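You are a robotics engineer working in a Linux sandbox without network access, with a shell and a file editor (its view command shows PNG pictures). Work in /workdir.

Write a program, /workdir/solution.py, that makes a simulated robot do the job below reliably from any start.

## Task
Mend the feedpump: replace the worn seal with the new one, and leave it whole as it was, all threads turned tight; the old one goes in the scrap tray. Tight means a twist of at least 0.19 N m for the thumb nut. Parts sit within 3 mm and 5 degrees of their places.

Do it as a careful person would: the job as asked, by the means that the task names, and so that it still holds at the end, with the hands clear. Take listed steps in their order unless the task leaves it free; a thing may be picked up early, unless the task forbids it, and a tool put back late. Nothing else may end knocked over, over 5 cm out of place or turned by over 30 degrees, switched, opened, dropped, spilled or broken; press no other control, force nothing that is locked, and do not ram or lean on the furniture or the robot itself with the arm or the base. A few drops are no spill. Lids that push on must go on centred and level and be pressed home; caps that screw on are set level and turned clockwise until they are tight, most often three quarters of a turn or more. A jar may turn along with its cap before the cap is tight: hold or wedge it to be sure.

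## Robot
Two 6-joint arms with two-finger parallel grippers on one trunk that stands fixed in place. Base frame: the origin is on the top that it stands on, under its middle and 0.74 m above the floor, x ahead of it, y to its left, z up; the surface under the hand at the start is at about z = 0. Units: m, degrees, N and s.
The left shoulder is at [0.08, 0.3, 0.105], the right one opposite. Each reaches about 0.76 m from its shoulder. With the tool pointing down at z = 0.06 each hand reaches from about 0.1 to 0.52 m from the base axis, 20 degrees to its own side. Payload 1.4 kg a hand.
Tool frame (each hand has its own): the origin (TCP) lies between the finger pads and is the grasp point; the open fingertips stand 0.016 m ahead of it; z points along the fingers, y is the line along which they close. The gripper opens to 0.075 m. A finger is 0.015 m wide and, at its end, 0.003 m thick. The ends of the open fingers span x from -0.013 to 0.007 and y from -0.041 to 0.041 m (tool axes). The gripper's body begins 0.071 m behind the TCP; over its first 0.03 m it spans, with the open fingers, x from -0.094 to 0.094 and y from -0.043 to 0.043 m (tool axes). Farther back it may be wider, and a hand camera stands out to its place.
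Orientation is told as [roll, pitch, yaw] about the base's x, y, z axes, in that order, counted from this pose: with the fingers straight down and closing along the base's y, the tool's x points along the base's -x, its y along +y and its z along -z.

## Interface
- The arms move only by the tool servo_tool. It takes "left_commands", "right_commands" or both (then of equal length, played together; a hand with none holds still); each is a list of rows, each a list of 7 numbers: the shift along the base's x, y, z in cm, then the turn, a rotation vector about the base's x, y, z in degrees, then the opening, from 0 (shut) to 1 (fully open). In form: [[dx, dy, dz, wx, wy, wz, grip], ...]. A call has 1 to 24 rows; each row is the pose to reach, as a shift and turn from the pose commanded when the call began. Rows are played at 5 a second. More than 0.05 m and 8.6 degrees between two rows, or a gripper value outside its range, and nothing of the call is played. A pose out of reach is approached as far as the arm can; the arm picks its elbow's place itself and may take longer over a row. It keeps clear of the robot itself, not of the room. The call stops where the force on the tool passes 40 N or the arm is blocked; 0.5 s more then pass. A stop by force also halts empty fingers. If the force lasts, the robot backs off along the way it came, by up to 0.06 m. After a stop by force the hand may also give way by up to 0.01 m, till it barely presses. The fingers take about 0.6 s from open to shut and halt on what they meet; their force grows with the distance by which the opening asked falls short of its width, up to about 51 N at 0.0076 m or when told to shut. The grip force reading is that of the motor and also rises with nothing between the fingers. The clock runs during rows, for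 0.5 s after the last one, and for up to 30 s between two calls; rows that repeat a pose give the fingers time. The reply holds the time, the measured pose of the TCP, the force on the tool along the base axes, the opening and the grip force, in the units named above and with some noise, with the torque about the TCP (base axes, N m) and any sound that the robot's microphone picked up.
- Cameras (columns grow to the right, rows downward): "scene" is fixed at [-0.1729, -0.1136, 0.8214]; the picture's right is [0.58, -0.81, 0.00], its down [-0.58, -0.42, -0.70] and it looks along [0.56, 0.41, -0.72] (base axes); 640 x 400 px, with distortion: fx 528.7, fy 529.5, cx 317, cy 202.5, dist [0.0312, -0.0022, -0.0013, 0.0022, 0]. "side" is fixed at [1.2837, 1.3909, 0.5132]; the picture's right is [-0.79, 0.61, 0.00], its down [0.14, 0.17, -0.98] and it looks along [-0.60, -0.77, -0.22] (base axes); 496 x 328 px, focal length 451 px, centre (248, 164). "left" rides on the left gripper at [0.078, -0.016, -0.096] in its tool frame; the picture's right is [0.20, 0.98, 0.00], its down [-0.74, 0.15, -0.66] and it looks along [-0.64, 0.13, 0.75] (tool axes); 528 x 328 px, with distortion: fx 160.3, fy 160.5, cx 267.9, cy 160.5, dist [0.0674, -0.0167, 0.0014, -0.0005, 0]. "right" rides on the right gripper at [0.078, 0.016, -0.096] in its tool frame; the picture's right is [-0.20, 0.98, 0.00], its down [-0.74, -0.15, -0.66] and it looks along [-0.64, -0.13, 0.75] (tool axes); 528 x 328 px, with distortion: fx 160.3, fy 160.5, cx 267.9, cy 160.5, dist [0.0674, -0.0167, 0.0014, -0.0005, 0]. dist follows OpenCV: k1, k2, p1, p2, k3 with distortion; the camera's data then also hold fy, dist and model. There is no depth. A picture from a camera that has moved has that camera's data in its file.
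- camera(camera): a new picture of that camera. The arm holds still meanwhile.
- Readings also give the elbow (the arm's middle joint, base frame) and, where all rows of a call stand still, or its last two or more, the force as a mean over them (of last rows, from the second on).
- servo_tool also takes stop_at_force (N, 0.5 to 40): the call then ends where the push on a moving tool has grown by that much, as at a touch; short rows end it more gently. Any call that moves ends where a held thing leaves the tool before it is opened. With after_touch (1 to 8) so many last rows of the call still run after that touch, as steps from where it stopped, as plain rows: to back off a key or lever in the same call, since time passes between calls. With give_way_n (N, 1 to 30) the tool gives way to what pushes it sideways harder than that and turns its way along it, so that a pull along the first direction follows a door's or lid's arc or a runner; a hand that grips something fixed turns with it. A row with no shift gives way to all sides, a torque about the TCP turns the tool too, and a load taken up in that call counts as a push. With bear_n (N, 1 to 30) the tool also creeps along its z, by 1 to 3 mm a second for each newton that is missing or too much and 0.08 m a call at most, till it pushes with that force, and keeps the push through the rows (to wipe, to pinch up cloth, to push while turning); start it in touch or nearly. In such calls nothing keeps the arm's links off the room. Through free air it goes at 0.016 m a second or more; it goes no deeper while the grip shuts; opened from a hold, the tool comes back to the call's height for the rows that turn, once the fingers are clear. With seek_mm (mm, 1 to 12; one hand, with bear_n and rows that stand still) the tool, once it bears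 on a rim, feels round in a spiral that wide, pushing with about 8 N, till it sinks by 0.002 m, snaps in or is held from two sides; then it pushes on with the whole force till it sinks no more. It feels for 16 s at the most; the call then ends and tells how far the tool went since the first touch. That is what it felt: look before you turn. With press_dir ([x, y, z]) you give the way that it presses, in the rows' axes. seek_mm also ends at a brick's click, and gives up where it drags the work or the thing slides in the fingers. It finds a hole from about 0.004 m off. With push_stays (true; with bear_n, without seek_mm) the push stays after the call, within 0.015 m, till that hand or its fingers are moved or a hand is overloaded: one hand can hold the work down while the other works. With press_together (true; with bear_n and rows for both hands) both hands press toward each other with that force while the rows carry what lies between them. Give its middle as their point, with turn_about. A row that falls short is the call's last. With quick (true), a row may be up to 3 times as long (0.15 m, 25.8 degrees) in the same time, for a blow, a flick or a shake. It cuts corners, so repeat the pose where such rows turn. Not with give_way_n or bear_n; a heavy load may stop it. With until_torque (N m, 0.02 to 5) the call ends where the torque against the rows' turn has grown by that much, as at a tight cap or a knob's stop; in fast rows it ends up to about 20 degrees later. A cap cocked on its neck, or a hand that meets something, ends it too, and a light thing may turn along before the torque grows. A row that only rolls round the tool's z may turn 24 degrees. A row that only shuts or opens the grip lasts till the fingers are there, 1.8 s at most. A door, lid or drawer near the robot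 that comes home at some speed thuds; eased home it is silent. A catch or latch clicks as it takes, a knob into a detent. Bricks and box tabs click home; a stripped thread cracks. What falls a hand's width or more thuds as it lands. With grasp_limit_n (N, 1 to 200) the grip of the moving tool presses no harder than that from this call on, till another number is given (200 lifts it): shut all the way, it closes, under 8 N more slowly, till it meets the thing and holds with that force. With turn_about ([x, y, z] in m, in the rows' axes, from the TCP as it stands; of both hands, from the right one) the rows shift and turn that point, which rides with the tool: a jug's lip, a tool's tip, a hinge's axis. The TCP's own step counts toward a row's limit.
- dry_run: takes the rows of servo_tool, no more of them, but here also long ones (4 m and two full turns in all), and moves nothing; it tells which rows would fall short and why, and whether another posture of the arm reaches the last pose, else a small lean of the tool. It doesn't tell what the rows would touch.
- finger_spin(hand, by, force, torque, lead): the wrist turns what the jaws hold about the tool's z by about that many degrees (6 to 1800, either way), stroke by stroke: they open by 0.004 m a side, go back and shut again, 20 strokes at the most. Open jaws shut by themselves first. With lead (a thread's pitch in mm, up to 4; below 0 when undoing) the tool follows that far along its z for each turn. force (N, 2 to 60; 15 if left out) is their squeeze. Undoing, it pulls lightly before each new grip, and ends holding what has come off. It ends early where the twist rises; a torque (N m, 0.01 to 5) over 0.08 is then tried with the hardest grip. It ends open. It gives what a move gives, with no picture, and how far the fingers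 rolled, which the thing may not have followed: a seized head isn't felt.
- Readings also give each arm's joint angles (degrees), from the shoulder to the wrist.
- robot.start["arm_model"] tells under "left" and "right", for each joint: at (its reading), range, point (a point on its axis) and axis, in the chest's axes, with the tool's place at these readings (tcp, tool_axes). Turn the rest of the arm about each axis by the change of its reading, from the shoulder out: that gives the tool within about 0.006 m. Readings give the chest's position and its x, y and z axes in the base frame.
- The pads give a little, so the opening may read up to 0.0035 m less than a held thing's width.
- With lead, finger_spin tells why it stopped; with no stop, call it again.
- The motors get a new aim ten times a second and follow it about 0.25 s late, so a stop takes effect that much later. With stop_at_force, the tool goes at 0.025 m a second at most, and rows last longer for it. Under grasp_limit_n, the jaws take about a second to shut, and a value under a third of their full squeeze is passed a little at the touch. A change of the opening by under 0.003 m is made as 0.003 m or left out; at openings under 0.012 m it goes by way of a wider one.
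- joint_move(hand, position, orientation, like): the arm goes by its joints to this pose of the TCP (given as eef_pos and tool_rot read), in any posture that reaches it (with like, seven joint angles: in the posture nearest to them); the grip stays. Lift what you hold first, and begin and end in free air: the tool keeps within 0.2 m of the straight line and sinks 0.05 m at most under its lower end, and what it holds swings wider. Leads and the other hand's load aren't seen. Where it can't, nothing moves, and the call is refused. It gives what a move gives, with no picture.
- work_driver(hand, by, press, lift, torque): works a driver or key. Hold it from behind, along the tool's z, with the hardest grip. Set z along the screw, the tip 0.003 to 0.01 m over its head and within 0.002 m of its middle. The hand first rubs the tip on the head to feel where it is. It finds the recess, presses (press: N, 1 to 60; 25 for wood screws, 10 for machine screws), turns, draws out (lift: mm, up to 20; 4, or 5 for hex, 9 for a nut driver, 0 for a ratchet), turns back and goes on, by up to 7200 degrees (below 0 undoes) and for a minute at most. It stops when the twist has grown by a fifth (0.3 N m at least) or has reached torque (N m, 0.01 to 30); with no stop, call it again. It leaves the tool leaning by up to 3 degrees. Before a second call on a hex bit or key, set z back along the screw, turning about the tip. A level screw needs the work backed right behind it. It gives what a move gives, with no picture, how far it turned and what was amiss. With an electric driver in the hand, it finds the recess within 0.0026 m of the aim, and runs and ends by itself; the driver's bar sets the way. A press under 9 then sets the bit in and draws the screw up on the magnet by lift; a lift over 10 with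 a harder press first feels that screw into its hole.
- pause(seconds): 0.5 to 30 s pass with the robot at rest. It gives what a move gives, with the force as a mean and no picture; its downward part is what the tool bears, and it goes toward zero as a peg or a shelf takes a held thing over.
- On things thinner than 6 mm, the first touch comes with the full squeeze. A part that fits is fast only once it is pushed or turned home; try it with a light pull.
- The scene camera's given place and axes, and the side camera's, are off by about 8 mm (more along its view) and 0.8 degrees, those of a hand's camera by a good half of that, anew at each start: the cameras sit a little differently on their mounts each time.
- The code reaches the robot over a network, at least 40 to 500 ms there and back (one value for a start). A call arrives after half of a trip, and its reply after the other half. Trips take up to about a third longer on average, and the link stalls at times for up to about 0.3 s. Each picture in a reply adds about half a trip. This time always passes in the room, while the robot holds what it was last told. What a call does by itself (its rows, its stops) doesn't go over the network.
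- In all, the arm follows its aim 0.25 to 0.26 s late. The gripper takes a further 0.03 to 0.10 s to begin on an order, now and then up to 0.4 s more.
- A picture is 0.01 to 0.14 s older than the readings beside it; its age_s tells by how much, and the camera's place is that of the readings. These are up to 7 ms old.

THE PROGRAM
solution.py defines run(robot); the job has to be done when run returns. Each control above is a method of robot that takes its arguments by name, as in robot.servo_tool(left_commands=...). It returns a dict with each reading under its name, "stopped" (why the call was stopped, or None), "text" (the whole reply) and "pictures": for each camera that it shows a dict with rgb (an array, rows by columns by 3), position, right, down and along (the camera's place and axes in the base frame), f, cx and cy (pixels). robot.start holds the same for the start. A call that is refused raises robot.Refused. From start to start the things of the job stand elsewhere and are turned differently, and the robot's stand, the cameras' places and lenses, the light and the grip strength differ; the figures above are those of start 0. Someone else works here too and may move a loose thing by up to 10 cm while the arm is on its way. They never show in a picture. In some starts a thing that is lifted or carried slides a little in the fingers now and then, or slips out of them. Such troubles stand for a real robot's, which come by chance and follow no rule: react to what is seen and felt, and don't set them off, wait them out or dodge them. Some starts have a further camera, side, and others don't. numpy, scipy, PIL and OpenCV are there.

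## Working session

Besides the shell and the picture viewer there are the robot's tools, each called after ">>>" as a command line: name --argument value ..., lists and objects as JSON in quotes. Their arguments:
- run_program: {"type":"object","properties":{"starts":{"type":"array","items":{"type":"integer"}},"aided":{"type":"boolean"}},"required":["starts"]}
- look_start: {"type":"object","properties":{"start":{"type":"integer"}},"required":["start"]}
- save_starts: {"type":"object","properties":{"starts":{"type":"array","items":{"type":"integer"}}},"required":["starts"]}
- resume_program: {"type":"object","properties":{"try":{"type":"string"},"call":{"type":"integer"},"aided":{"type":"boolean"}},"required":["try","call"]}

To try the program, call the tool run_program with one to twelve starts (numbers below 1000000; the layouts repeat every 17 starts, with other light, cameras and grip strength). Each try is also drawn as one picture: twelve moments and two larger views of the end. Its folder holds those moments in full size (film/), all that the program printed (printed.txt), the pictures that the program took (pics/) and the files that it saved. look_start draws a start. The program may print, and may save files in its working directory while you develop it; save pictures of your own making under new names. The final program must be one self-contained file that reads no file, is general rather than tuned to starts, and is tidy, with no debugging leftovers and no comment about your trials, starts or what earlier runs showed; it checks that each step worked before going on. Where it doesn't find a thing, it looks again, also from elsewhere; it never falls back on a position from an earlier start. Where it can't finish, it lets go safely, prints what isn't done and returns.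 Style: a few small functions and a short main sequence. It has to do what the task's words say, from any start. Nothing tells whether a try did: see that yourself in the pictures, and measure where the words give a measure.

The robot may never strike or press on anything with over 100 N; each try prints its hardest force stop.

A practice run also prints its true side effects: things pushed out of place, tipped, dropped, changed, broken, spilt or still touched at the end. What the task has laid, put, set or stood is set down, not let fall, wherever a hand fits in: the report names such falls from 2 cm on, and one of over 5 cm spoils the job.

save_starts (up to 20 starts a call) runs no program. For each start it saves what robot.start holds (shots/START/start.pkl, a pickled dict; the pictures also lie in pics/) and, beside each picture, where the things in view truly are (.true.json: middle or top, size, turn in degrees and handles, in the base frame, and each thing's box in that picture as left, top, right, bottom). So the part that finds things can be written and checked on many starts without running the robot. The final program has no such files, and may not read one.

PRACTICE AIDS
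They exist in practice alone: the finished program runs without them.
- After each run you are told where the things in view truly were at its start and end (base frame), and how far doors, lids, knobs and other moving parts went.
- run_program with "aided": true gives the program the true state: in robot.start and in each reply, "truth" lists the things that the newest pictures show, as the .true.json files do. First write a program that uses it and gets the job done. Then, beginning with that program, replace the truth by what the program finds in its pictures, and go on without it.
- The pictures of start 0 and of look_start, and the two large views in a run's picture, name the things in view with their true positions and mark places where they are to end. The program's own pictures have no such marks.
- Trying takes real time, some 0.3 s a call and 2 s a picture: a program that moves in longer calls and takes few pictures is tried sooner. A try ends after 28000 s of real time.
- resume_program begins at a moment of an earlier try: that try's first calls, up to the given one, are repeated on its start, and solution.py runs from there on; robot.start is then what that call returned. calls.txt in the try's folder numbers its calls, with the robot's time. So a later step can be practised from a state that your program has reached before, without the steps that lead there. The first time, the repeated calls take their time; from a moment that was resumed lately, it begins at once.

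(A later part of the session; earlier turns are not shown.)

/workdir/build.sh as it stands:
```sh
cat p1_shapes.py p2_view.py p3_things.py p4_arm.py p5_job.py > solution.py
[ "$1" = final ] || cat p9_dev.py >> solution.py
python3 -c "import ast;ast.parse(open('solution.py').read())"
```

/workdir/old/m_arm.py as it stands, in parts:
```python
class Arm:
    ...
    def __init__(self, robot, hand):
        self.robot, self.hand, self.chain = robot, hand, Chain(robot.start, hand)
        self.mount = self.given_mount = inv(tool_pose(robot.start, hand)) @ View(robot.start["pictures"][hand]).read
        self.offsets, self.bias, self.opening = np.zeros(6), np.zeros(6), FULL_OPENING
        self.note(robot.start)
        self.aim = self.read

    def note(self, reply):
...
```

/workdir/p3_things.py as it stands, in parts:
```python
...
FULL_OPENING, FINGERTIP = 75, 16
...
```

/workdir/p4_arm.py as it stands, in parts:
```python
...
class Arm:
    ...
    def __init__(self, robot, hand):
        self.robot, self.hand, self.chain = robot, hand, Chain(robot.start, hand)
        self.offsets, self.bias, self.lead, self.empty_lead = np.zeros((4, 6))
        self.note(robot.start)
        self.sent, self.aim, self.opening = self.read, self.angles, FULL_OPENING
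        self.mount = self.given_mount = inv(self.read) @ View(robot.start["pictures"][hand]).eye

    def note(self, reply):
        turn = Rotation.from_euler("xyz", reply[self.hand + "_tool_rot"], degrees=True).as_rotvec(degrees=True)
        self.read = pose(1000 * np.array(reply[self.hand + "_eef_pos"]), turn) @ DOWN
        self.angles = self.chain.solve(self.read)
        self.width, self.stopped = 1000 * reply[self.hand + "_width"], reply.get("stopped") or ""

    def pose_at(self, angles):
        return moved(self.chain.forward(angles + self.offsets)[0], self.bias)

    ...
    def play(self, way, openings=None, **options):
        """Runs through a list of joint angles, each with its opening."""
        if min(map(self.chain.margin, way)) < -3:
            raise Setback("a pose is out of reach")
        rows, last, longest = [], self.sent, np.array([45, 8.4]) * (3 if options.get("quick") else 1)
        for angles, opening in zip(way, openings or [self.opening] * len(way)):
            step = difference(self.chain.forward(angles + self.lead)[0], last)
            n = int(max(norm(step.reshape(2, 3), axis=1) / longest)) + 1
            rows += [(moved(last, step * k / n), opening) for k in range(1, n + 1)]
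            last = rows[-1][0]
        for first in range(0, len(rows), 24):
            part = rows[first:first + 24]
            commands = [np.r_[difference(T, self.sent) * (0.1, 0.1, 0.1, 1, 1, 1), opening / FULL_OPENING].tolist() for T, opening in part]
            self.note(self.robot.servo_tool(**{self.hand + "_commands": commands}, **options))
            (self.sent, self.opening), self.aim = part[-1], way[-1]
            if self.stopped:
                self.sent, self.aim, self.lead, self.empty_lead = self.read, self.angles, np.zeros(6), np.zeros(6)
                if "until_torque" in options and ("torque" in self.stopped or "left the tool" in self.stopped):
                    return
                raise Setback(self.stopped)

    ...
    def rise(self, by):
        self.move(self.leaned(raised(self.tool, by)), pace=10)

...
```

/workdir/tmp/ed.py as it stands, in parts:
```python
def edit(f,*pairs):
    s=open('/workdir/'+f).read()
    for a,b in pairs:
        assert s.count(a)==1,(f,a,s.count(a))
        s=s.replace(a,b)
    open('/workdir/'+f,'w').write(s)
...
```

```bash
cd /workdir; sed -n 1,400p p5_job.py
```

```text
# ---------------------------------------------------------------- seeing and moving about the bench

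ROUND_THE_PUMP = [(0, -120, 0), (-130, -50, 0), (130, -50, 0), (-130, 70, 0), (110, 70, 0), (0, 0, 0), (-90, -210, 0), (90, -210, 0)]
LIFTS = (0, 10, 20, 35, 50, 70, 90, 110, 130, 155, 180)


def upright(T, height=0):
    return pose((*T[:2, 3], height), Z * np.degrees(np.arctan2(T[1, 0], T[0, 0])))


def level(ways, T):
    """Ways along level axes, told in the frame of a thing at pose T."""
    return np.kron(np.eye(2), (inv(upright(T)) @ T)[:3, :3].T) @ ways


def tilt(T):
    return np.degrees(np.arccos(np.clip(T[2, 2], -1, 1)))


def best(options, default=None):
    """Out of pairs of an option and its score, the one with the highest score."""
    return max(options, key=lambda option: option[1], default=default)


class Bench:
    """What stands where, and the arm that works among it."""

    def __init__(self, robot):
        self.robot, self.arm, self.held, self.grip = robot, None, None, None
        self.pump = Thing("pump", PUMP, range(0, 360, 30))
        self.tray = Thing("scrap tray", TRAY, range(0, 90, 30))
        self.nuts = [Part("thumb nut", NUT, 26, (x, 0, 117.4), STUD_TOP, thread=6.4) for x in STUDS]
        self.bar = Part("clamp bar", BAR, 26, Z * 102.1, STUD_TOP, 4, (15, 25), range(-90, 90, 30))
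        self.head = Part("pump head", HEAD, 40, Z * 62.2, STUD_TOP, 27, (20, 30), range(0, 360, 30))
        self.collar = Part("seal collar", COLLAR, 22, Z * 80, PLUNGER_TOP)
        self.worn_seal = Part("worn seal", WORN_SEAL, 21, Z * 70, PLUNGER_TOP)
        self.new_seal = Part("new seal", NEW_SEAL, 21, Z * 70, PLUNGER_TOP, berth=55)
        self.leaflet = Thing("leaflet", LEAFLET, berth=40)
        self.things, self.obstacles = [self.pump, self.tray, self.new_seal], [self.leaflet]
        self.set_fitted([self.worn_seal, self.collar, self.head, self.bar, *self.nuts])

    def set_fitted(self, parts):
        self.fitted = parts
        self.pump.solids = PUMP + POSTS + BOLTS + [solid for part in parts for solid in part.seated]

    def remove(self, part):
        self.things, part.may_hang = [thing for thing in self.things if thing is not part], False
        self.set_fitted([other for other in self.fitted if other is not part])

    def lose(self, part, near, may_hang):
        self.remove(part)
        self.things.append(part)
        self.held, part.at, part.last_at, part.may_hang = None, None, near, may_hang

    def hand(self, tool, opening):
        """The gripper and what it holds, as (solids, pose), with the tool at this pose."""
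        return [(gripper(round(opening)), tool)] + ([(self.held.solids, tool @ inv(self.grip))] if self.held else [])

    @property
    def pace(self):
        return 10 if self.held else 30

    def held_at(self):
        return self.arm.tool @ inv(self.grip)

    def others(self, but=None):
        return [(thing.solids, thing.at) for thing in self.things + self.obstacles if thing.at is not None and thing is not but]

    def room(self, hand, but=None):
        """The free space round the hand. A part that was lost over the pump may hang anywhere on its post."""
        missing = [([part.envelope], self.pump.at) for part in self.things if part.may_hang and part.at is None]
        return min(gap_between(*mine, *other) for mine in hand for other in self.others(but) + missing)

    def on_post(self, thing, T):
        return isinstance(thing, Part) and apart(T, self.pump.at @ thing.seat) < 12 and T[2, 3] > thing.home[2, 3] - 4

    def at_seat(self, part, T):
        above = (carry(T, part.middle) - carry(part.seat, part.middle))[2]
        return self.on_post(part, T) and above < 4 and (tilt(T) < 12 or part not in self.nuts)

    def askew(self, thing, T):
        return tilt(T) > 6 or (T - self.laid(thing, T))[2, 3] > 10

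    def floor(self, T):
        """The pump's plate or the tray's floor, if one of them is under this pose."""
        return next((base.solids[0] for base in (self.pump, self.tray)
                     if base.at is not None and base.solids[0].gap(carry(inv(base.at), [(*T[:2, 3], 2)])) < 0), None)

    def laid(self, thing, T):
        """Pose T, set upright on what is under it."""
        floor = isinstance(thing, Part) and self.floor(T)
        return upright(T, floor.corners[:, 2].max() if floor else 0)

    def finger_room(self, part, at, grip, opening):
        """The room round the hand in a grip on a part at this pose; the floor under the part does not count."""
        floor = self.floor(at)
        return min(gap_between(gripper(width), raised(at @ grip, up), [solid for solid in solids if solid is not floor], T)
                   for solids, T in self.others(part) for width, up in [(opening, 0), (opening, 12), (min(opening, part.width), 0)])

    def vacant(self, thing, T):
        """Tells whether a thing could lie at this pose without being inside another."""
        corners = thing.solids[0].corners
        core = carry(T, np.vstack([share * corners + (1 - share) * corners.mean(axis=0) for share in (0, 0.3, 0.6)]))
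        return all(solid.gap(carry(inv(U), core)) > 0 for solids, U in self.others(thing) for solid in solids)

    def guesses(self, view, thing, near):
        """Rough poses of a thing that is somewhere near a place, in groups: the poses, how uncertain they are, how usual."""
        if thing.painted:
            spots, to_middle = view.patches(thing.painted, near)[:8], pose(-thing.painted.corners.mean(axis=0))
        else:
            spots, to_middle = [pose((x, y, 0)) @ upright(near) for x, y in product(range(-120, 121, 20), repeat=2)], np.eye(4)
            spots = [T for T in spots if self.shown(view, thing, self.laid(thing, T)) > 0.6]
        for tip, usual in thing.tips.items():
            rest = thing.tipped(tip)
            for group in [spots[:1], spots[1:2], spots[2:]] if tip == 90 else [spots]:
                starts = [self.laid(thing, T @ pose(turn=Z * turn) @ to_middle) @ rest
                          for T in group for turn in (range(0, 360, 30) if tip == 90 else thing.turns)]
                yield starts, level(freedom((12, 12, 1), (0.3, 0.3, 15)), rest), usual
            if thing.may_hang and tip != 90:
                deck = max((part.seat[2, 3] + part.height for part in self.fitted if not part.round), default=BLOCK_TOP)
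                yield [self.pump.at @ pose((x, 0, deck)) @ rest for x in range(-30, 31, 10)], freedom((6, 8, 2), 8, thing.middle), 0.9
        if isinstance(thing, Part) and not thing.round:
            yield starts, freedom((12, 12, 4), 10, thing.middle), 0.85
        if thing.may_hang:
            seat = self.pump.at @ thing.seat
            yield [seat], freedom(2), 1.1
            hanging = [raised(seat, up) for up in np.arange(thing.post - seat[2, 3], 4, -8)]
            yield hanging, freedom((3, 3, 4), (15, 15, 5), thing.middle), 0.85

    def shown(self, view, thing, T):
        """How far a picture would show a thing at this pose, from 0 to 1; 0 also where there is no room for it."""
        edges = len(view.edges(thing.solids, T)) / len(thing.solids[0].lines)
        return min(3 * edges - 0.6, 1) if edges > 0.2 and (self.on_post(thing, T) or self.vacant(thing, T)) else 0

    def tint(self, view, thing, T):
        """How well the colours suit a thing at this pose. The dark holes of a part do not show while it is on the studs."""
        return 1 if self.on_post(thing, T) and thing.post == STUD_TOP else view.tint(thing.solids, T)

    def evidence(self, view, thing, T, share):
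        return share * self.tint(view, thing, T) * self.shown(view, thing, T)

    def sightings(self, view, thing, near):
        """The poses at which a picture may show a thing: each with how clearly it does so, and how usual that pose is."""
        found = [(T, self.evidence(view, thing, T, share), usual) for starts, ways, usual in self.guesses(view, thing, near)
                 for T, share in find(view, thing.solids, starts, ways, most=4)]
        return [one for one in found if one[1] > thing.least_fit]

    def frame(self, view, tool):
        view.eye = tool @ self.arm.mount
        view.screens = self.hand(tool, self.arm.width) + self.others()
        return view

    def look(self):
        return self.frame(self.arm.look(), self.arm.tool)

    def fit_pump(self, view, T):
        """The likeliest fit of the pump close to pose T, out of several, since its nested edges also fit a little way off."""
        def merit(found):
            off = difference(inv(found[0]) @ tool, inv(T) @ tool) / np.repeat([1.5, 0.35], 3)
            return found[1] - min(0.06, 0.005 * off @ off)

        solids, tool = self.pump.solids, self.arm.tool
        ways = freedom(1.5, 0.4, (inv(T) @ tool)[:3, 3])
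        fits = [fit(view, solids, T @ pose(shift), ways) for shift in (0 * X, *(3 * np.eye(3)), *(-3 * np.eye(3)))]
        return max(fits + [follow(view, solids, T, ways)], key=merit)

    def shows_pump(self, view, T, share):
        return share > GOOD_FIT and len(view.edges(self.pump.solids, T)) > 200

    def see_pump(self):
        """Corrects the arm by the pump in a new picture."""
        arm, pump = self.arm, self.pump
        arm.bias = np.zeros(6)
        view = self.look()
        seen, share = self.fit_pump(view, pump.at)
        shifted, better = find(view, pump.solids, [pump.at], freedom((8, 8, 1), (0.3, 0.3, 3)))[0]
        if share < 0.38 or better > share + 0.08 and apart(shifted, seen) > 3:
            arm.rise(30)
            self.measure_pump()
            raise Setback("the pump was not where it had been")
        arm.bias = difference(pump.at @ inv(seen) @ arm.tool, arm.tool)
        return self.frame(view, arm.tool)

    def spot_pump(self):
        """Finds the pump roughly, with any camera."""
        pictures = self.robot.start["pictures"]
        for _ in range(3):
            views = [View(picture) for picture in pictures.values()]
            found = [(T, share * min(1, len(view.edges(self.pump.solids, T)) / 500))
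                     for view in views for T, share, _ in self.sightings(view, self.pump, np.eye(4))]
            if found:
                self.pump.at = upright(best(found)[0])
                return
            pictures = {name: self.robot.camera(camera=name)["pictures"][name] for name in pictures}
        raise Setback("the pump is nowhere to be seen")

    def measure_pump(self):
        """Looks at the pump from several sides, which also tells how the arm is off."""
        arm, pump, views, survey = self.arm, self.pump, [], None
        for back, height, swing in [(50, 185, 0), (20, 170, 60), (0, 160, 0), (20, 165, -60), (0, 158, -100), (0, 158, 100)]:
            middle = pump.at[:3, 3]
            self.travel(arm.leaned(arm.above(middle + back * unit(arm.chain.shoulder - middle), height, swing)), 12 if views else 25)
            view, starts = self.look(), [pump.at]
            if not views:
                starts += [upright(T) for T, *_ in self.sightings(view, pump, pump.at)[:1]]
                starts += [T @ pose(turn=180 * Z) for T in starts]
            rough = [find(view, pump.solids, [T], freedom(8, 3, (inv(T) @ view.eye)[:3, 3]))[0] for T in starts]
            seen, share = best(self.fit_pump(view, T) for T in (best(rough)[0], pump.at))
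            if self.shows_pump(view, seen, share):
                survey = survey or Survey(arm, upright(seen))
                pump.at = survey.add(inv(seen) @ arm.tool)
                views.append(view)
        if len(views) < 4:
            raise Setback("the hand camera does not see the pump well")
        return [self.frame(view, pump.at @ tool) for view, (_, tool) in zip(views, survey.sightings)]

    def find_leaflet(self, views):
        """Finds the leaflet, which leans behind the pump, as a sheet that is brighter than what surrounds it."""
        left, top_left, _, right, top_right, _ = LEAFLET[0].corners
        rim = np.vstack([segment(a, b, 15) for a, b in [(top_left, left), (left, right), (right, top_right)]])
        inward = np.cross(unit(np.cross(X, top_left - left)), rim[:, 3:])
        probes = np.array([[rim[:, :3] + side * mm * inward for mm in (3, 10, 30, 70)] for side in (1, -1)])
        greys = np.array([view.rgb.mean(axis=-1) for view in views])
        paper = np.clip(5 * (greys / np.median(greys, axis=(1, 2), keepdims=True) - 1.1), 0, 1)

        def place(values):
            return self.pump.at @ pose((*values[:2], 0), Z * values[2])

        def contrast(values):
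            points, total = carry(place(values), probes), 0
            for view, image in zip(views, paper):
                pixels = view.project(points)
                inside, outside = view.look_up(image, pixels)
                total += (inside - outside)[((pixels > 0) & (pixels < view.size)).all(axis=(0, 3))].sum()
            return total / len(views) / len(rim)
        found = differential_evolution(lambda values: -contrast(values), [(-250, 250), (80, 400), (-40, 40)], strategy="rand1bin", popsize=20, seed=0, polish=False)
        self.leaflet.at = place(found.x) if -found.fun > 0.4 else None

    def lookouts(self, place):
        """New pictures of a place from three sides, each from as low as there is room."""
        arm, pump = self.arm, self.pump
        for swing in (0, 90, -90):
            tools = (arm.leaned(arm.above(place, height, swing)) for height in range(80, 221, 20))
            tool = next((T for T in tools if arm.margin(T) > 1 and self.room(self.hand(T, arm.width)) > 12), None)
            if tool is not None and self.route(tool, 4):
                self.travel(tool)
                view = self.look()
                seen, share = self.fit_pump(view, pump.at)
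                yield self.frame(view, pump.at @ inv(seen) @ arm.tool) if self.shows_pump(view, seen, share) else view

    def rank(self, thing, leads, views):
        """The poses of these leads, each scored by the three pictures that show it best. Each lead keeps its evidence."""
        for (k, view), (T, _, signs) in product(enumerate(views), leads):
            if len(signs) == k:
                signs.append(self.evidence(view, thing, *follow(view, thing.solids, T, freedom(2, 1.5, thing.middle))))
        return [(T, weight * sum(sorted(signs)[-3:])) for T, weight, signs in leads]

    def hunt(self, thing, near, views=(), within=60):
        """Looks for a thing, first near a place and then all round the pump, till pictures from close by agree on its pose."""
        place, seen, leads, visited = near[:3, 3], [], [], []
        places = [place, place + 55 * unit(place - self.arm.chain.shoulder), *carry(self.pump.at, ROUND_THE_PUMP)]
        thing.at, thing.last_at = None, near
        while places and len(visited) < 15:
            visited.append(pose(places.pop(0)))
            for view in views or self.lookouts(visited[-1][:3, 3]):
                seen.append(view)
                leads += [(T, usual / (1 + (apart(T, near) / 600) ** 2), []) for T, _, usual in self.sightings(view, thing, near)]
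            views, ranked = (), self.rank(thing, leads, seen)
            T, score = best(ranked, (near, 0))
            far, promise = best([one for one in ranked if all(apart(one[0], U) > within for U in visited)], (near, 0))
            if score > max(promise, 1.3):
                T = T if T[:2, 0] @ near[:2, 0] > 0 else T @ pose(turn=180 * Z)
                thing.at = T if self.askew(thing, T) else self.laid(thing, T)
                return
            if promise > 0.8:
                places.insert(0, far[:3, 3])
        raise Setback(f"the {thing.name} is nowhere to be seen")

    def check(self, thing, view, mm):
        """Corrects the place of a thing on the bench, if the picture shows it there."""
        ways = level(freedom((mm, mm, 0)) if len(thing.turns) == 1 else freedom((mm, mm, mm / 3), 2 * Z), thing.at)
        starts = [pose((x, y, 0)) @ thing.at for x, y in product((0, -mm, mm), repeat=2)]
        fits = find(view, thing.solids, starts, ways) + [follow(view, thing.solids, T, ways / 3) for T in starts]
        T, share = best((T, share * self.tint(view, thing, T)) for T, share in fits)
        there = share > 0.85 * thing.least_fit and apart(T, thing.at) < 3 * mm
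        if there:
            thing.at = T
        return there

    def look_at(self, thing, mm):
        """Tells whether a thing is still about where it was, and if not, finds it."""
        was = thing.at
        if not self.check(thing, self.look(), mm):
            self.hunt(thing, was)
            return False
        return apart(thing.at, was) < 12

    def clearance(self, angles):
        """The room round the hand at these joint angles, also over the bench."""
        hand = self.hand(self.arm.pose_at(angles), max(self.arm.width, self.arm.opening))
        return min(self.room(hand), *(carry(T, solid.corners)[:, 2].min() for solids, T in hand for solid in solids))

    def route(self, goal, room):
        """The lowest way to a goal that leaves this room: how far it rises at both ends, and the joint angles between."""
        arm = self.arm
        ends = arm.pose_at(arm.aim), goal
        heights = np.array([T[2, 3] for T in ends])

        @cache
        def stop(end, lift):
            angles = arm.angles_for(arm.leaned(raised(ends[end], lift)))
            return angles if arm.chain.margin(angles) > -1 and self.clearance(angles) > room else None

        for up, over in sorted(product(LIFTS, repeat=2), key=lambda lifts: sum(lifts) + 2 * max(lifts + heights)):
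            first, last = stop(0, up), stop(1, over)
            if first is not None and last is not None:
                span = difference(arm.pose_at(last), arm.pose_at(first))
                checks = np.linspace(first, last, int(max(norm(span[:3]) / 7, abs(last - first).max() / 2)) + 2)
                if all(self.clearance(angles) > room for k in (2, 0, 1, 3) for angles in checks[k::4]):
                    return up, over, list(np.linspace(first, last, int(max(norm(span[:3]) / self.pace, abs(last - first).max() / 7.5)) + 2))
        return None

    def travel(self, goal, room=12):
        """Goes up, across and down to the goal."""
        arm, route = self.arm, self.route(goal, room) or self.route(goal, 4)
        if not route:
            raise Setback("the hand finds no clear way")
        up, over, way = route
        if up:
            arm.move(arm.pose_at(way[0]), self.pace)
        arm.play(way[1:])
        if over:
            arm.move(goal, self.pace)

    def comfort(self, part, at, grip, opening, lift):
        """How well a grip on a part at this pose suits: room round the hand, joint travel left and a free view. At most 0."""
        arm, tool = self.arm, at @ grip
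        angles = arm.angles_for(tool)
        reach = min(arm.chain.margin(angles), arm.margin(raised(tool, lift)) + 4)
        if reach < 1:
            return -99
        room = self.finger_room(part, at, grip, opening)
        eye = carry(inv(self.pump.at) @ tool, arm.mount[:3, 3])
        top = carry(inv(self.pump.at) @ at, [(0, 0, part.height)])
        hidden = any(solid.hides(top, eye)[0] for solid in PUMP)
        missed = sum(norm(difference(tool, T)) < 20 for T in part.misses)
        return min(room - 6, 0) + min(room - 15, 0) / 15 + min(reach - 10, 0) / 3 - 3 * hidden - 3 * missed - abs(angles - arm.aim)[5] / 400

    def best_turn(self, part, at, grip, lift):
        """The pose at which to put a part down, turned as suits the hand if the part is round; and how well that suits."""
        options = [at @ pose(turn=Z * turn) for turn in (range(0, 360, 15) if part.round else [0])]
        return best((T, self.comfort(part, T, grip, part.width + 12, lift)) for T in options)

    def best_grip(self, part, at, rise, lift):
        """The grip for a part at this pose that also serves at its seat, and the shift sideways that leaves most room."""
        options = []
        for lean in part.leans:
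            for turn in range(0, 360, 15 if part.round else 180):
                grip = part.grip(lean, turn, rise)
                if turn == 0 or not part.round:
                    later = self.best_turn(part, self.pump.at @ part.seat, grip, part.post - part.seat[2, 3])[1]
                options += [(T, self.comfort(part, at, T, part.width + 12, lift) + later / 3 - lean / 20 - abs(side) / 3)
                            for side in (0, -3.5, 3.5) for T in [grip @ pose(Y * side)]]
            grip, score = best(options)
            if score > -0.7 - lean / 20:
                break
        return grip

    def righting_grip(self, part, opening):
        """A grip for a part that lies askew or cramped, and the part's pose over the bench once the hand has changed its lean."""
        middle, options = part.at @ pose(part.middle), []
        foot = inv(part.at) @ upright(middle, middle[2, 3] - 3)
        for turn, along, side, lean in product(range(0, 360, 15), [0] if part.round else [-28, 0, 28], (0, -3, 3), (-20, 0, 20, 38)):
            place = pose(turn=Z * turn) @ pose((along - part.hold, side, 0))
            grip = foot @ place @ part.grip(lean)
            skew = abs(grip[2, 1]) if part.round else norm(grip[[0, 2], 1])
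            if skew < 0.45 and all(gap_between(gripper(part.width + 6), grip, [solid], np.eye(4)) > 1 for solid in part.solids[1:]):
                score = 3 * self.comfort(part, part.at, grip, opening, 30) - 20 * skew - abs(side) - (abs(along) + abs(lean)) / 20
                rests = {other: place @ part.grip(other) @ inv(grip) for other in (-42, -20, 0, 20)}
                options += [((grip, rest), score - tilt(rest) / 4 - abs(other) / 20) for other, rest in rests.items()]
        (grip, rest), score = best(options, ((None, None), -999))
        if score < -200 or self.finger_room(part, part.at, grip, opening) < -1:
            raise Setback(f"the fingers find no way to the {part.name}")
        return grip, raised(rest, max(0, -carry(rest, part.solids[0].corners)[:, 2].min()))

    def free_spot(self, part):
        """A clear place on the bench, on an arc beside and before the pump, where the held part can be put down."""
        known = [thing for thing in self.things + self.obstacles if thing.at is not None]
        spots = sorted(product(range(-240, 241, 20), range(-200, 21, 20), [0]), key=lambda spot: abs(norm(spot) - 145))
        for turn, spot in product((0, -30, 30, -60, 60), spots):
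            at = self.pump.at @ pose(spot, Z * turn)
            if all(gap_between(part.solids, at, thing.solids, thing.at) > thing.berth for thing in known):
                at, comfort = self.best_turn(part, at, self.grip, 40)
                if comfort > -1:
                    return at
        raise Setback(f"there is no room for the {part.name}")
```

```bash
cd /workdir; sed -n 400,790p p5_job.py
```

```text
# ---------------------------------------------------------------- the job

TURNING_HEIGHT, SWEEP = 132, 105
SNUG, TIGHT, LOOSENING = 0.2, (0.35, 0.28), 1.0
FEELING = [(0, 0), (0, 0), (1.5, 0), (-1.5, 0), (0, 1.5), (0, -1.5)]


class Job(Bench):
    def begin(self):
        """Picks the arm, and finds the pump, the tray and the new seal."""
        if self.arm is None:
            self.spot_pump()
            arms = sorted((Arm(self.robot, hand) for hand in ("left", "right")), key=lambda arm: norm(arm.chain.shoulder - self.pump.at[:3, 3]))
            self.obstacles += [Thing("foot", ROBOT_FOOT, at=pose(arm.chain.shoulder)) for arm in arms]
            self.obstacles += [Thing("mast", MAST, at=np.eye(4)), Thing("other hand", gripper(FULL_OPENING), at=arms[1].tool)]
            self.arm = arms[0]
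        self.arm.rise(185 - self.arm.tool[2, 3])
        if self.arm.find_mount() < GOOD_FIT:
            raise Setback("the hand camera does not see its fingers well")
        views = self.measure_pump()
        self.find_leaflet(views)
        for thing in (self.tray, self.new_seal):
            self.hunt(thing, self.pump.at, views, within=500)

    def approach(self, tool, opening):
        self.arm.opening = opening
        self.travel(tool)
        self.arm.settle(tool, 2)

    def hold(self, part, at):
        """Shuts the fingers on a part at this pose."""
        arm = self.arm
        arm.shut()
        if abs(arm.width + 1 - part.width) > 3:
            if arm.width < part.width or not self.on_post(part, at):
                self.lose(part, at, may_hang=False)
            part.misses.append(arm.tool)
            arm.open(part.width + 12)
            raise Setback(f"the fingers missed the {part.name}")
        self.held, self.grip = part, inv(at) @ arm.tool
        self.grip = self.grip @ pose(Y * carry(inv(self.grip), 0 * X)[1])
        self.remove(part)

    def lift(self):
        """Lifts the held part straight up, off its post or the bench, and makes up for its weight."""
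        arm, part, at = self.arm, self.held, self.held_at()
        goal = arm.leaned(raised(arm.tool, max(part.post + 12 - at[2, 3], 12) if self.on_post(part, at) else 20))
        arm.move(goal, pace=8)
        if (goal - arm.tool)[2, 3] > 5:
            arm.settle(goal, 3)
        self.still_held()

    def slipped(self):
        return self.held and self.arm.width < self.held.width - 5

    def still_held(self):
        if self.slipped():
            raise Setback(f"the {self.held.name} slipped from the fingers")

    def bring(self, at):
        """Carries the held part to above a place, and looks whether it has slid down in the fingers on the way."""
        arm, part = self.arm, self.held
        slides = np.arange(0, part.height - 10, 6)
        self.travel(arm.leaned(raised(at @ self.grip, 10 + max(slides, default=0))))
        self.still_held()
        if len(slides) > 1:
            view, ways = self.look(), freedom((2, 1, 3), (1, 3, 1))
            view.screens = view.screens[:1]
            fits = [follow(view, part.solids, raised(self.held_at(), -slide), ways) for slide in slides]
            seen, share = best(fits)
            if share > max(GOOD_FIT, fits[0][1] + 0.1) or share > GOOD_FIT and norm((seen - self.held_at())[:3, 3]) > 4:
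                self.grip = inv(seen) @ arm.tool

    def let_go(self):
        arm, part = self.arm, self.held
        arm.open(part.width + 12)
        self.held = None
        arm.rise(part.height + 12)

    def leave_fitted(self):
        self.set_fitted(self.fitted + [self.held])
        self.let_go()

    def grasp(self, part):
        """Takes hold of a part that rests on the pump."""
        arm, fitted = self.arm, self.fitted
        self.set_fitted([other for other in fitted if other is not part])
        grip = self.best_grip(part, self.pump.at @ part.seat, 3.5, part.post + 12 - part.seat[2, 3])
        self.set_fitted(fitted)
        self.approach(arm.leaned(raised(self.pump.at @ part.seat @ grip, part.height + 10)), part.width + 12)
        self.see_pump()
        arm.settle(self.pump.at @ part.seat @ grip, 1.5, pace=8)
        self.hold(part, self.pump.at @ part.seat)

    def drag_clear(self, part):
        """Hooks the shut fingertips into a ring that lies too close to something, and slides it into the open."""
        def gain(shift):
            gaps = np.array([self.room([(part.solids, pose(k * shift) @ part.at)], part) for k in (0, 0.1, 0.25, 0.5, 0.75, 1)])
            return min(gaps[-1], 30) + 10 * (gaps.min() - gaps[0]) + gaps[1] - norm(shift) / 30

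        arm = self.arm
        shift = max((spot[:3] for length in (30, 60) for spot in circle(length, 0 * Z, 24)), key=gain)
        hooks = [part.grip(20, turn, part.height - 3) @ pose(-2.5 * X) for turn in range(0, 360, 15)]
        hook = max(hooks, key=lambda grip: sum(self.comfort(part, pose(k * shift) @ part.at, grip, 0, 20) for k in (0, 1)))
        self.approach(arm.leaned(raised(part.at @ hook, 15)), 0)
        if self.look_at(part, 4):
            arm.touch_down(part.at @ hook, 5)
            arm.move(pose(shift) @ arm.pose_at(arm.aim), pace=4)
            part.at = self.laid(part, pose(shift) @ part.at)
            arm.rise(20)

    def pick_up(self, part):
        """Takes a part off the bench, with the fingertips down on the bench so that its height in them is known."""
        arm, hover, opening = self.arm, part.height + 15, part.width + 12
        for _ in range(6):
            self.retrieve(part)
            grip = self.best_grip(part, part.at, 0, hover)
            if self.finger_room(part, part.at, grip, opening) < 3 or self.comfort(part, part.at, grip, opening, hover) < -20:
                (self.drag_clear if part.post == PLUNGER_TOP else self.put_right)(part)
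                continue
            self.approach(arm.leaned(raised(part.at @ grip, hover)), opening)
            if self.look_at(part, 8) and self.finger_room(part, part.at, grip, opening) > 0.5:
                break
        else:
            raise Setback(f"the fingers find no way to the {part.name}")
        floor = arm.touch_down(part.at @ grip)
        part.at, view = raised(part.at, floor), self.look()
        view.shaded = True
        seen = self.check(part, view, 3)
        at, part.at = part.at, self.laid(part, part.at)
        if not seen or abs(floor) > 10:
            part.misses.append(arm.tool)
            raise Setback(f"the fingers did not get down beside the {part.name}")
        arm.ease(raised(at @ grip, -1))
        self.hold(part, at)

    def set_down(self, part, at):
        arm = self.arm
        self.bring(raised(at, 5))
        arm.settle(raised(at @ self.grip, 10), 3)
        self.still_held()
        if abs(arm.touch_down(at @ self.grip)) > 12:
            self.obstacles.append(Thing("uneven spot", part.solids, at=at))
            raise Setback(f"the {part.name} would not stand there")
        self.still_held()
        part.at = upright(self.held_at(), at[2, 3])
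        self.things.append(part)
        self.let_go()

    def put_right(self, part):
        """Takes a part that has fallen onto its seat or lies askew or cramped, and puts it down in the open, turned toward upright."""
        arm, opening, rest = self.arm, part.width + 12, np.eye(4)
        if self.at_seat(part, part.at):
            self.free(part)
        else:
            grip, rest = self.righting_grip(part, opening)
            self.approach(arm.leaned(raised(part.at @ grip, part.height + 20)), opening)
            if not self.look_at(part, 6):
                return
            arm.touch_down(part.at @ grip, 5)
            self.hold(part, part.at)
        self.lift()
        self.grip = rest @ self.grip
        self.set_down(part, self.free_spot(part))
        self.hunt(part, part.at)

    def align(self, part, over):
        """Brings the held part to a pose on the pump, by pictures that show both."""
        arm, grip = self.arm, self.grip
        ways = freedom((2, 2, 0.1), (1, 1, 0)) if part.round else freedom((2, 2, 1), 1.5)
        for _ in range(4):
            arm.settle(arm.leaned(self.pump.at @ over @ self.grip), 1.2)
            self.still_held()
            view = self.see_pump()
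            at, share = follow(view, part.solids, arm.tool @ inv(grip), ways)
            if share > GOOD_FIT:
                self.grip = inv(at) @ arm.tool
            if apart(self.held_at(), self.pump.at @ over) < 1.2:
                break

    def put_on(self, part):
        """Sets the held part over its post and lowers it till it rests."""
        arm = self.arm
        seat = inv(self.pump.at) @ self.best_turn(part, self.pump.at @ part.seat, self.grip, part.post - part.seat[2, 3])[0]
        over = raised(seat, part.post + 3 - seat[2, 3])
        self.bring(self.pump.at @ over)
        for x, y in FEELING:
            self.align(part, pose((x, y, 0)) @ over)
            down = arm.leaned(self.pump.at @ pose((x, y, -10)) @ over @ self.grip)
            arm.ease(down, pace=5)
            if self.held_at()[2, 3] > part.post - 3.5:
                arm.rub(down)
            self.still_held()
            above = self.held_at()[2, 3] - part.post
            if above < -3.5:
                break
            self.grip = raised(self.grip, np.clip(above, -1, 6))
        else:
            raise Setback(f"the {part.name} did not go on")
        height = arm.touch_down(self.pump.at @ seat @ self.grip, 10)
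        self.still_held()
        if abs(height) > 2.5:
            raise Setback(f"the {part.name} did not come to rest at its seat")
        self.leave_fitted()

    def round_nut(self, nut, swings, height=TURNING_HEIGHT):
        """The joint angles that turn the hand about a nut through these swings, following its thread."""
        arm, centre = self.arm, (self.pump.at @ nut.seat)[:3, 3]
        return [arm.angles_for(arm.leaned(arm.above(centre, height + swing / 200, swing), 0.5)) for swing in swings]

    def surround(self, nut, swing):
        """Puts the open fingers round a nut."""
        arm = self.arm
        self.approach(arm.leaned(raised(arm.pose_at(self.round_nut(nut, [swing])[0]), 24)), 38)
        self.see_pump()
        arm.settle(arm.pose_at(self.round_nut(nut, [swing])[0]), 1.5)

    def spin(self, nut, sense, torques):
        """Turns a nut fast, up or down, one stroke for each of the torques, till the twist passes one of them."""
        arm = self.arm
        self.surround(nut, -sense * SWEEP)
        way = self.round_nut(nut, sense * np.linspace(-SWEEP, SWEEP, 10))
        for torque in torques:
            arm.play(way[:1] + way, [38] + [20] * 10, quick=True, until_torque=torque)
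            if arm.stopped:
                arm.open(38)
                break
            arm.play(way[-1:] + way[::-1], [38] * 11, quick=True)
        arm.rise(24)

    def comes_off(self, nut):
        """Pulls lightly at a nut. Keeps hold of it if it follows."""
        arm = self.arm
        self.grasp(nut)
        arm.ease(arm.leaned(raised(arm.pose_at(arm.aim), 11)), pace=6)
        self.still_held()
        if self.held_at()[2, 3] < nut.seat[2, 3] + 5:
            self.leave_fitted()
        return self.held is nut

    def unscrew(self, nut):
        """Turns a nut up till it comes off, and ends holding it."""
        for _ in range(6):
            if nut in self.fitted:
                self.spin(nut, 1, [LOOSENING] + [SNUG] * 14)
            if self.comes_off(nut):
                return
        raise Setback("a thumb nut does not come off")

    def twist_home(self, nut):
        """Turns a nut down slowly with the hardest grip. Tells whether the twist rose to a tight one."""
        arm = self.arm
        self.surround(nut, 40)
        way = self.round_nut(nut, np.arange(40, -41, -5))
        for torque in TIGHT:
            arm.play(way[:1] * 2, quick=True)
            arm.shut()
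            gripped = arm.width > nut.width - 4
            arm.play(way, until_torque=torque)
            stopped = arm.stopped
            arm.open(38)
            if stopped:
                break
        arm.rise(24)
        return gripped and "torque" in stopped

    def stands_proud(self, nut):
        """Tells by a picture whether there is a gap between a nut and the bar."""
        view = self.see_pump()
        view.screens = self.hand(self.arm.tool, self.arm.width)
        home = self.pump.at @ nut.home
        at, share = find(view, nut.solids[:1], [raised(home, 3)], freedom((0.3, 0.3, 3)))[0]
        return share > GOOD_FIT and (at - home)[2, 3] > 3

    def free(self, part):
        (self.unscrew if part in self.nuts else self.grasp)(part)

    def take(self, part):
        if part in self.things:
            self.pick_up(part)
        elif part in self.fitted:
            self.free(part)
        self.lift()

    def put_aside(self, part):
        if part not in self.things:
            self.take(part)
            self.set_down(part, self.free_spot(part))

    def scrap(self, part):
        arm, tray = self.arm, self.tray
        if part in self.things and self.floor(part.at) is tray.solids[0]:
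            return
        self.take(part)
        for _ in range(3):
            self.travel(arm.leaned(raised(self.best_turn(part, self.laid(part, tray.at), self.grip, 60)[0] @ self.grip, 70)))
            if self.look_at(tray, 8):
                return self.set_down(part, self.best_turn(part, self.laid(part, tray.at), self.grip, 60)[0])
        raise Setback("the scrap tray does not stay put")

    def fit(self, part):
        if part not in self.fitted:
            self.take(part)
            self.put_on(part)

    def tighten(self, nut):
        self.fit(nut)
        for _ in range(6):
            if self.twist_home(nut) and not self.stands_proud(nut):
                return
            self.spin(nut, -1, [SNUG] * 16)
        raise Setback("a thumb nut does not get tight")

    def withdraw(self):
        arm = self.arm
        middle = self.pump.at[:3, 3]
        self.travel(arm.leaned(arm.above(middle + 70 * unit(arm.chain.shoulder - middle), 190)))

    def get_clear(self):
        """Gets the hand free and clear after a setback."""
        arm, part = self.arm, self.held
        if self.slipped():
            self.lose(part, self.held_at(), may_hang=apart(self.held_at(), self.pump.at @ part.seat) < 90)
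        elif part and self.at_seat(part, self.held_at()):
            self.leave_fitted()
        elif part:
            self.put_aside(part)
            self.lose(part, part.at, may_hang=False)
        arm.open(np.clip(1.3 * arm.width, 38, FULL_OPENING))
        arm.rise(25)

    def retrieve(self, thing):
        """Finds a thing if it is missing, and puts it right if it does not stand on the bench."""
        if thing.at is None:
            self.hunt(thing, thing.last_at)
        for _ in range(5):
            if not self.askew(thing, thing.at):
                return
            self.put_right(thing)
        raise Setback(f"the {thing.name} does not stand upright")

    def recover(self):
        if self.arm:
            self.get_clear()
            for thing in [thing for thing in self.things if thing.last_at is not None]:
                self.retrieve(thing)

    def give_up(self):
        """Puts down what the hand holds, and takes the hand away."""
        if self.arm:
            self.get_clear()
            self.withdraw()

    def steps(self):
        first, second = self.nuts
        return ([("find the things", self.begin)]
                + [(f"take off the {part.name}", partial(self.put_aside, part)) for part in (first, second, self.bar, self.head, self.collar)]
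                + [("scrap the worn seal", partial(self.scrap, self.worn_seal))]
                + [(f"fit the {part.name}", partial(self.fit, part)) for part in (self.new_seal, self.collar, self.head, self.bar)]
                + [("screw on a thumb nut", partial(self.tighten, nut)) for nut in (second, first)]
                + [("tighten a thumb nut again", partial(self.tighten, nut)) for nut in (second, first)]
                + [("take the hand away", self.withdraw)])


def attempt(job, name, step):
    """Tries a step till it works, a few times at most."""
    for tries in range(6):
        try:
            if tries and step != job.give_up:
                job.recover()
            step()
            return True
        except (Setback, job.robot.Refused) as why:
            print(f"{name}: {why}")
    return False


def run(robot):
    job = Job(robot)
    steps = job.steps()
    for k, (name, step) in enumerate(steps):
        if not attempt(job, name, step):
            attempt(job, "let go", job.give_up)
            print("Not done:", ", ".join(name for name, _ in steps[k:]))
            return
    print("The pump has its new seal and is whole again.")
```

```bash
cd /workdir; cat p9_dev.py; cat tmp/x3.py; cat tmp/ed.py tmp/lp.py tmp/L.sh tmp/S.sh
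```

```text
# ======== dev harness
import pickle, os, sys, time, traceback, json
np.set_printoptions(precision=1, suppress=True, linewidth=220)
TXT=open('log.txt','w'); LOG=[]; CUR={}; print(os.getcwd(),file=TXT)
def log(*a): print(*a,file=TXT,flush=True)
def where():
    f=sys._getframe(2); names=[]
    while f:
        n=f.f_code.co_name
        if n in('attempt','run'): break
        if n not in('wrapped','play','call','<lambda>','<genexpr>','take','fit','put_aside'): names.append(n)
        f=f.f_back
    return '/'.join(names[::-1])
def rel(T):
    j=CUR['job']; P=j.pump.at if j.pump.at is not None else np.eye(4); T=inv(P)@T
    return '%s%s'%(T[:3,3],Rotation.from_matrix(T[:3,:3]).as_euler('xyz',degrees=True))
class Rec:
    def __init__(s,robot): s.robot=robot; s.start=robot.start; s.Refused=robot.Refused; s.n=0; s.truth={}; s.t=0
    def __getattr__(s,name):
        def call(**k):
            w=where()
            try: r=getattr(s.robot,name)(**k)
            except s.Refused as e: log('REFUSED',w,e); raise
            s.n+=1; j=CUR['job']; a=j.arm
            if name=='camera':
                LOG.append((s.n,w,r))
                tr={}
                for t in r.get('truth',[]) if not isinstance(r.get('truth'),dict) else r['truth'].get('things',[]):
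                    if 'centre' in t: tr.setdefault(t['name'],[]).append(np.r_[1000*np.array(t['centre']),t['yaw'],t.get('tilt',0)])
                CUR.setdefault('seen',{}).update(tr); CUR['now']=tr
                if 'wash block' in tr: CUR['P']=pose((*tr['wash block'][0][:2],0),Z*tr['wash block'][0][3])
                ch=[]
                for n,v in tr.items():
                    v=np.array(sorted(v,key=lambda u:u[0]))
                    if n not in s.truth or s.truth[n].shape!=v.shape or np.abs(s.truth[n]-v).max()>0.9:
                        P=CUR.get('P',np.eye(4)); y=np.degrees(np.arctan2(P[1,0],P[0,0]))
                        ch.append('%s %s'%(n,' '.join(str(np.r_[carry(inv(P),u[:3]),(u[3]-y+180)%360-180,u[4]] if n!='wash block' else u) for u in v))); s.truth[n]=v
                log(s.n,'PIC',w,('| TRUTH '+'; '.join(ch)) if ch else '')
            elif a is not None:
                h=a.hand; a.note(r); s.t=r['t']
                extra=[l for l in r['text'].split('\n') if l and not l.startswith(('t:','left_','right_','chest','taken','stops so far')) and 'joints allow' not in l]
                log(s.n,'t%.0f'%r['t'],w,rel(a.tool@DOWN),'F',np.array(r[h+'_contact_force']).round().astype(int),'w%.1f g%.0f'%(a.width,r[h+'_finger_force']),r['stopped'] or '',extra or '')
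            return r
        return call
class Pk(pickle.Pickler):
    def persistent_id(s,o):
        if isinstance(o,Rec): return 'robot'
        if isinstance(o,type) and globals().get(o.__name__) is o and o.__name__ not in('Rotation',): return o.__name__
class Un(pickle.Unpickler):
    def persistent_load(s,k): return CUR['robot'] if k=='robot' else globals()[k]
def spy(owner,name,text):
    f=getattr(owner,name) if owner else globals()[name]
    def wrapped(*a,**k):
        r=f(*a,**k)
        try: log('     .',name,text(a,r))
        except Exception as e: log('     .',name,'?',e)
        return r
    setattr(owner,name,wrapped) if owner else globals().__setitem__(name,wrapped)
_fit=fit
def fit(view,solids,T,ways):
    r=_fit(view,solids,T,ways); CUR.setdefault('shares',[]).append(round(r[1],2)); CUR['last']=(view,solids,r[0]); return r
def shares(): return CUR.pop('shares',[])[-6:]
spy(Bench,'fit_pump',lambda a,r:'%.2f %s'%(r[1],shares() and difference(inv(r[0])@a[0].arm.tool,inv(a[2])@a[0].arm.tool)))
spy(Job,'bring',lambda a,r:'%s %s'%(shares(),inv(a[0].grip)[:3,3]))
spy(Bench,'check',lambda a,r:'%s %s %s %s'%(a[1].name,r,shares(),rel(a[1].at)))
spy(Bench,'hunt',lambda a,r:'%s %s'%(a[1].name,rel(a[1].at)))
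spy(Bench,'rank',lambda a,r:'%d leads %s'%(len(r),' '.join('%s t%.0f %.2f;'%((inv(a[0].pump.at)@T)[:3,3].round(),tilt(T),s) for T,s in sorted(r,key=lambda o:-o[1])[:2])))
spy(Bench,'righting_grip',lambda a,r:'%s comf %.1f rest tilt %.0f'%(rel(a[1].at@r[0]@DOWN),a[0].comfort(a[1],a[1].at,r[0],a[2],30),tilt(r[1])))
spy(Bench,'spot_pump',lambda a,r:'%s %s'%(a[0].pump.at[:2,3],shares()))
spy(Bench,'measure_pump',lambda a,r:'%s %d views, offsets %s'%(a[0].pump.at[:2,3],len(r),a[0].arm.offsets))
spy(Bench,'free_spot',lambda a,r:rel(r))
spy(Arm,'find_mount',lambda a,r:'%.2f %s'%(r,a[0].mount[:3,3]))
spy(Arm,'settle',lambda a,r:'lead %s miss %s'%(a[0].lead,difference(a[0].tool,a[1])))
spy(Arm,'touch_down',lambda a,r:'%.1f'%r)
spy(Job,'hold',lambda a,r:'%s part in tool %s'%(a[1].name,inv(a[0].grip)[:3,3]))
spy(Job,'align',lambda a,r:'%s %s in tool %s at %s'%(a[1].name,shares(),inv(a[0].grip)[:3,3],rel(a[0].arm.tool@inv(a[0].grip))))
spy(Job,'stands_proud',lambda a,r:'%s %s %s'%(r,shares(),rel(CUR['last'][2])))
_play,_hold=Arm.play,Job.hold
def play(s,way,openings=None,**o):
    j=CUR['job']; d=CUR.get('drop')
    if d and j.held and s.opening==0 and not openings:
        k=next((k for k,a in enumerate(way) if norm(s.pose_at(a)[:3,3]-d[1])>d[0]),None)
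        if k is not None:
            CUR['drop']=None; CUR['dropped']=CUR.get('dropped',0)+1; rest=(way+way[-1:]*2)[k:k+3]; log('INJECT',j.held.name,'%.0f'%d[0],rel(s.pose_at(way[k])@inv(j.grip)))
            _play(s,way[:k]+rest,[0]*k+[j.held.width+3]*3); _play(s,[s.aim]*2,[0,0])
            s.sent,s.aim,s.lead,s.empty_lead=s.read,s.angles,np.zeros(6),np.zeros(6)
            raise Setback('the held thing left the tool (injected)')
    return _play(s,way,openings,**o)
def hold(j,part,at):
    _hold(j,part,at)
    if CUR['cfg'].get('drops'):
        rng=CUR.setdefault('rng',np.random.default_rng(int(abs(j.arm.offsets[1])*1e4))); CUR['drop']=None
        p=CUR['cfg']['drops']*CUR['cfg'].get('weights',{}).get(part.name,1)
        if rng.random()<p and CUR.get('dropped',0)<CUR['cfg'].get('most',4) and 'put_right' not in where():
            CUR['next_drop']=rng.uniform(35,100)
    if CUR.get('next_drop'): CUR['drop']=(CUR.pop('next_drop'),j.arm.tool[:3,3])
Arm.play,Job.hold=play,hold
_print=print
def print(*a,**k):
    _print(*a,**k)
    if 'file' not in k: _print('PRINT',*a,file=TXT,flush=True)
_attempt=attempt
def attempt(job,name,step):
    k=CUR['k']=CUR.get('k',-1)+1
    if k<CUR['first']: return True
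    if k>CUR['stop']: raise SystemError('stop')
    log('==== step',k,name,'call',job.robot.n,'cpu %.0f'%time.process_time())
    with open('state%d.pkl'%k,'wb') as f: Pk(f).dump((job,job.robot.n,k))
    if k==7 and CUR['cfg'].get('rehearse'):
        rng=np.random.default_rng(int(abs(job.arm.offsets[1])*1e4))
        for part in (job.nuts[rng.integers(2)],job.head):
            if part not in job.things: continue
            true=part.at; a=rng.uniform(0,6.3); n0=job.robot.n
            try: job.hunt(part,pose((85*np.cos(a),85*np.sin(a),0))@true); log('REHEARSE',part.name,difference(part.at,true),job.robot.n-n0)
            except Setback as e: log('REHEARSE',e)
            part.at=true
    return _attempt(job,name,step)
_Job,_run=Job,run
def run(robot):
    rec=CUR['robot']=Rec(robot); cfg=json.load(open('/workdir/dev.json')); CUR['first'],CUR['stop'],CUR['cfg']=0,cfg.get('stop',99),cfg
    if cfg.get('state'):
        job,rec.n,CUR['first']=Un(open(cfg['state'],'rb')).load()
    else: job=_Job(rec)
    CUR['job']=job; init=_Job.__init__
    _Job.__init__=lambda s,r:(s.__dict__.update(job.__dict__),CUR.__setitem__('job',s),None)[-1]
    try:
        if cfg.get('code'): exec(open(cfg['code']).read(),globals(),dict(job=job))
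        else: _run(rec)
    except Exception as e:
        log(traceback.format_exc()); _print('EXC',repr(e))
        with open('state_end.pkl','wb') as f: Pk(f).dump((CUR['job'],rec.n,CUR.get('k',0)))
        try: CUR['job'].arm.look(); rec.camera(camera='scene')
        except Exception as e: pass
    log('END call',rec.n,'t',rec.t,'cpu %.0f'%time.process_time())
    pickle.dump([(n,w,{k:v for k,v in r.items() if k!='text'}) for n,w,r in LOG],open('pics.pkl','wb'))
def experiment(j):
    cfg=CUR['cfg']; _attempt(j,'begin',j.begin); arm=j.arm; rng=np.random.default_rng(int(abs(arm.offsets[1])*1e4)); n=0
    def truth(part):
        c=[np.r_[carry(j.pump.at@inv(CUR['P']),u[:3]),u[3:]] for u in CUR['now'].get(part.name,[])]
        return min(c,key=lambda u:norm(u[:2]-part.at[:2,3])) if c else None
    for part in (*j.nuts,j.bar,j.head,j.collar):
        if not any(cfg['cycles'].get(p.name) for p in (*j.nuts,j.bar,j.head,j.collar) if p in j.fitted): return
        if not _attempt(j,'aside',partial(j.put_aside,part)): return
        for cycle in range(cfg['cycles'].get(part.name,0)):
            if j.robot.n>cfg.get('calls',450): return
            n+=1; n0=j.robot.n; kind='AB'[rng.integers(2)]; d=rng.uniform(35,95); armed=[True]
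            log('==== cycle',n,part.name,kind,'%.0f'%d,'call',n0)
            with open('cycle%d.pkl'%n,'wb') as f: Pk(f).dump((j,j.robot.n,0))
            def step():
                if armed:
                    armed.pop()
                    if kind=='A': CUR['next_drop']=d
                    j.take(part)
                    seat=j.best_turn(part,j.pump.at@part.seat,j.grip,part.post-part.seat[2,3])[0]
                    j.travel(arm.leaned(raised(seat,part.post+12-seat[2,3])@j.grip))
                    CUR['drop']=(d,(seat@j.grip)[:3,3])
                    j.set_down(part,j.free_spot(part))
                    CUR['drop']=None; return
                CUR['drop']=None; CUR.pop('next_drop',None)
                j.take(part); j.set_down(part,j.free_spot(part))
            ok=_attempt(j,'cycle',step)
            if ok:
                j.look(); t=truth(part)
                ok=t is not None and norm(t[:2]-part.at[:2,3])<12 and (t[4]<8 or t[4]>172 and part not in (*j.nuts,j.head))
            log('RESULT',n,part.name,'ok' if ok else 'FAIL','calls',n0,j.robot.n)
            if not ok:
                with open('fail%d.pkl'%n,'wb') as f: Pk(f).dump((j,j.robot.n,0))
                if j.held or part not in j.things or part.at is not None and part.at[2,3]>60: return
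                j.remove(part)
                if part.at is not None: j.obstacles.append(part)
                break
experiment(job)
def edit(f,*pairs):
    s=open('/workdir/'+f).read()
    for a,b in pairs:
        assert s.count(a)==1,(f,a,s.count(a))
        s=s.replace(a,b)
    open('/workdir/'+f,'w').write(s)
def swap(f,name,new):
    """replace a def (any indent) by new text"""
    import re
    L=open('/workdir/'+f).read().split('\n'); idx=[i for i,l in enumerate(L) if re.match(r'\s*def %s\('%name,l)]
    assert len(idx)==1,(name,idx); i=idx[0]; ind=len(L[i])-len(L[i].lstrip()); k=i+1
    while k<len(L) and (not L[k].strip() or len(L[k])-len(L[k].lstrip())>ind): k+=1
    while not L[k-1].strip(): k-=1
    L[i:k]=new.strip('\n').split('\n') if new else []
    open('/workdir/'+f,'w').write('\n'.join(L))
exec(open('/workdir/tmp/base.py').read())
class Un(pickle.Unpickler):
    def persistent_load(s,k): return RB if k=='robot' else globals()[k]
class R: pass
RB=R()
def state(run,k): return Un(open(f'/workdir/runs/{run}/state{k}.pkl','rb')).load()[0]
def pics(run): return {n:(w,r) for n,w,r in pickle.load(open(f'/workdir/runs/{run}/pics.pkl','rb'))}
def view(j,P,n):
    RB.camera=lambda camera:P[n][1]
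    return j.look()
def rgb(P,n,g=0.7):
    a=next(iter(P[n][1]['pictures'].values()))['rgb'][...,::-1]; a=(255*(a/255.)**g).astype(np.uint8); cv2.putText(a,str(n),(5,20),0,.6,(0,0,255),2); return a
def things(r):
    t=r.get('truth',[]); return t['things'] if isinstance(t,dict) else t
def load(run,name): return Un(open(f'/workdir/runs/{run}/{name}.pkl','rb')).load()[0]
def true_pump(P): return next(pose((t['centre'][0]*1000,t['centre'][1]*1000,0),(0,0,t['yaw'])) for n in P for t in things(P[n][1]) if t['name']=='wash block')
# usage: L.sh run fromcall tocall [cut]
awk -v a=$2 -v b=$3 '{ if ($1 ~ /^[0-9]+$/) n=$1; if (n>=a && n<=b) print }' /workdir/runs/$1/log.txt | sed 's/approach\///; s/settle\/ease/settle/; s/look\/look//; s/; the commanded pose is now the measured one//; s/   */ /g' | grep -vE "${5:-zzzz}" | cut -c1-${4:-170}
# summary of a batch: S.sh 019
for d in /workdir/runs/$1_start*; do echo "-- $(basename $d) $(tail -1 $d/log.txt)"; awk '{ if ($1 ~ /^[0-9]+$/) n=$1; if ($1=="====") k=$3; if (k>0 && ($1=="INJECT" || $2=="righting_grip" || $1=="PRINT" || $2=="hunt" || $0 ~ /check .* False/ || $0 ~ /out of reach, app/ || $0 ~ /REFUSED/) && $0 !~ /Not done|whole again|injected/) print k, n, $0 }' $d/log.txt | sed 's/   */ /g' | cut -c1-${2:-130} | uniq -f2 | head -${3:-8}; done
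```

```bash
cd /workdir/tmp; cat > e51.py <<'E'
from ed import *
edit('p4_arm.py',
('''        self.offsets, self.bias, self.lead, self.empty_lead = np.zeros((4, 6))
        self.note(robot.start)
        self.sent, self.aim, self.opening = self.read, self.angles, FULL_OPENING
''','''        self.offsets, self.bias, self.opening = np.zeros(6), np.zeros(6), FULL_OPENING
        self.note(robot.start)
        self.start_afresh()
'''),
('''    def pose_at(self, angles):''','''    def start_afresh(self):
        """Takes the pose that the arm reads for the one that it was sent to."""
        self.sent, self.aim, self.lead, self.empty_lead = self.read, self.angles, np.zeros(6), np.zeros(6)

    def pose_at(self, angles):'''),
('''                self.sent, self.aim, self.lead, self.empty_lead = self.read, self.angles, np.zeros(6), np.zeros(6)
                if "until''','''                self.start_afresh()
                if "until'''))
edit('p5_job.py',('''        arm.rise(25)
''','''        arm.rise(25)
        arm.start_afresh()
'''))
E
python3 e51.py; cd ..; echo '{}' > dev.json; sh build.sh
```

```text
(no output)
```

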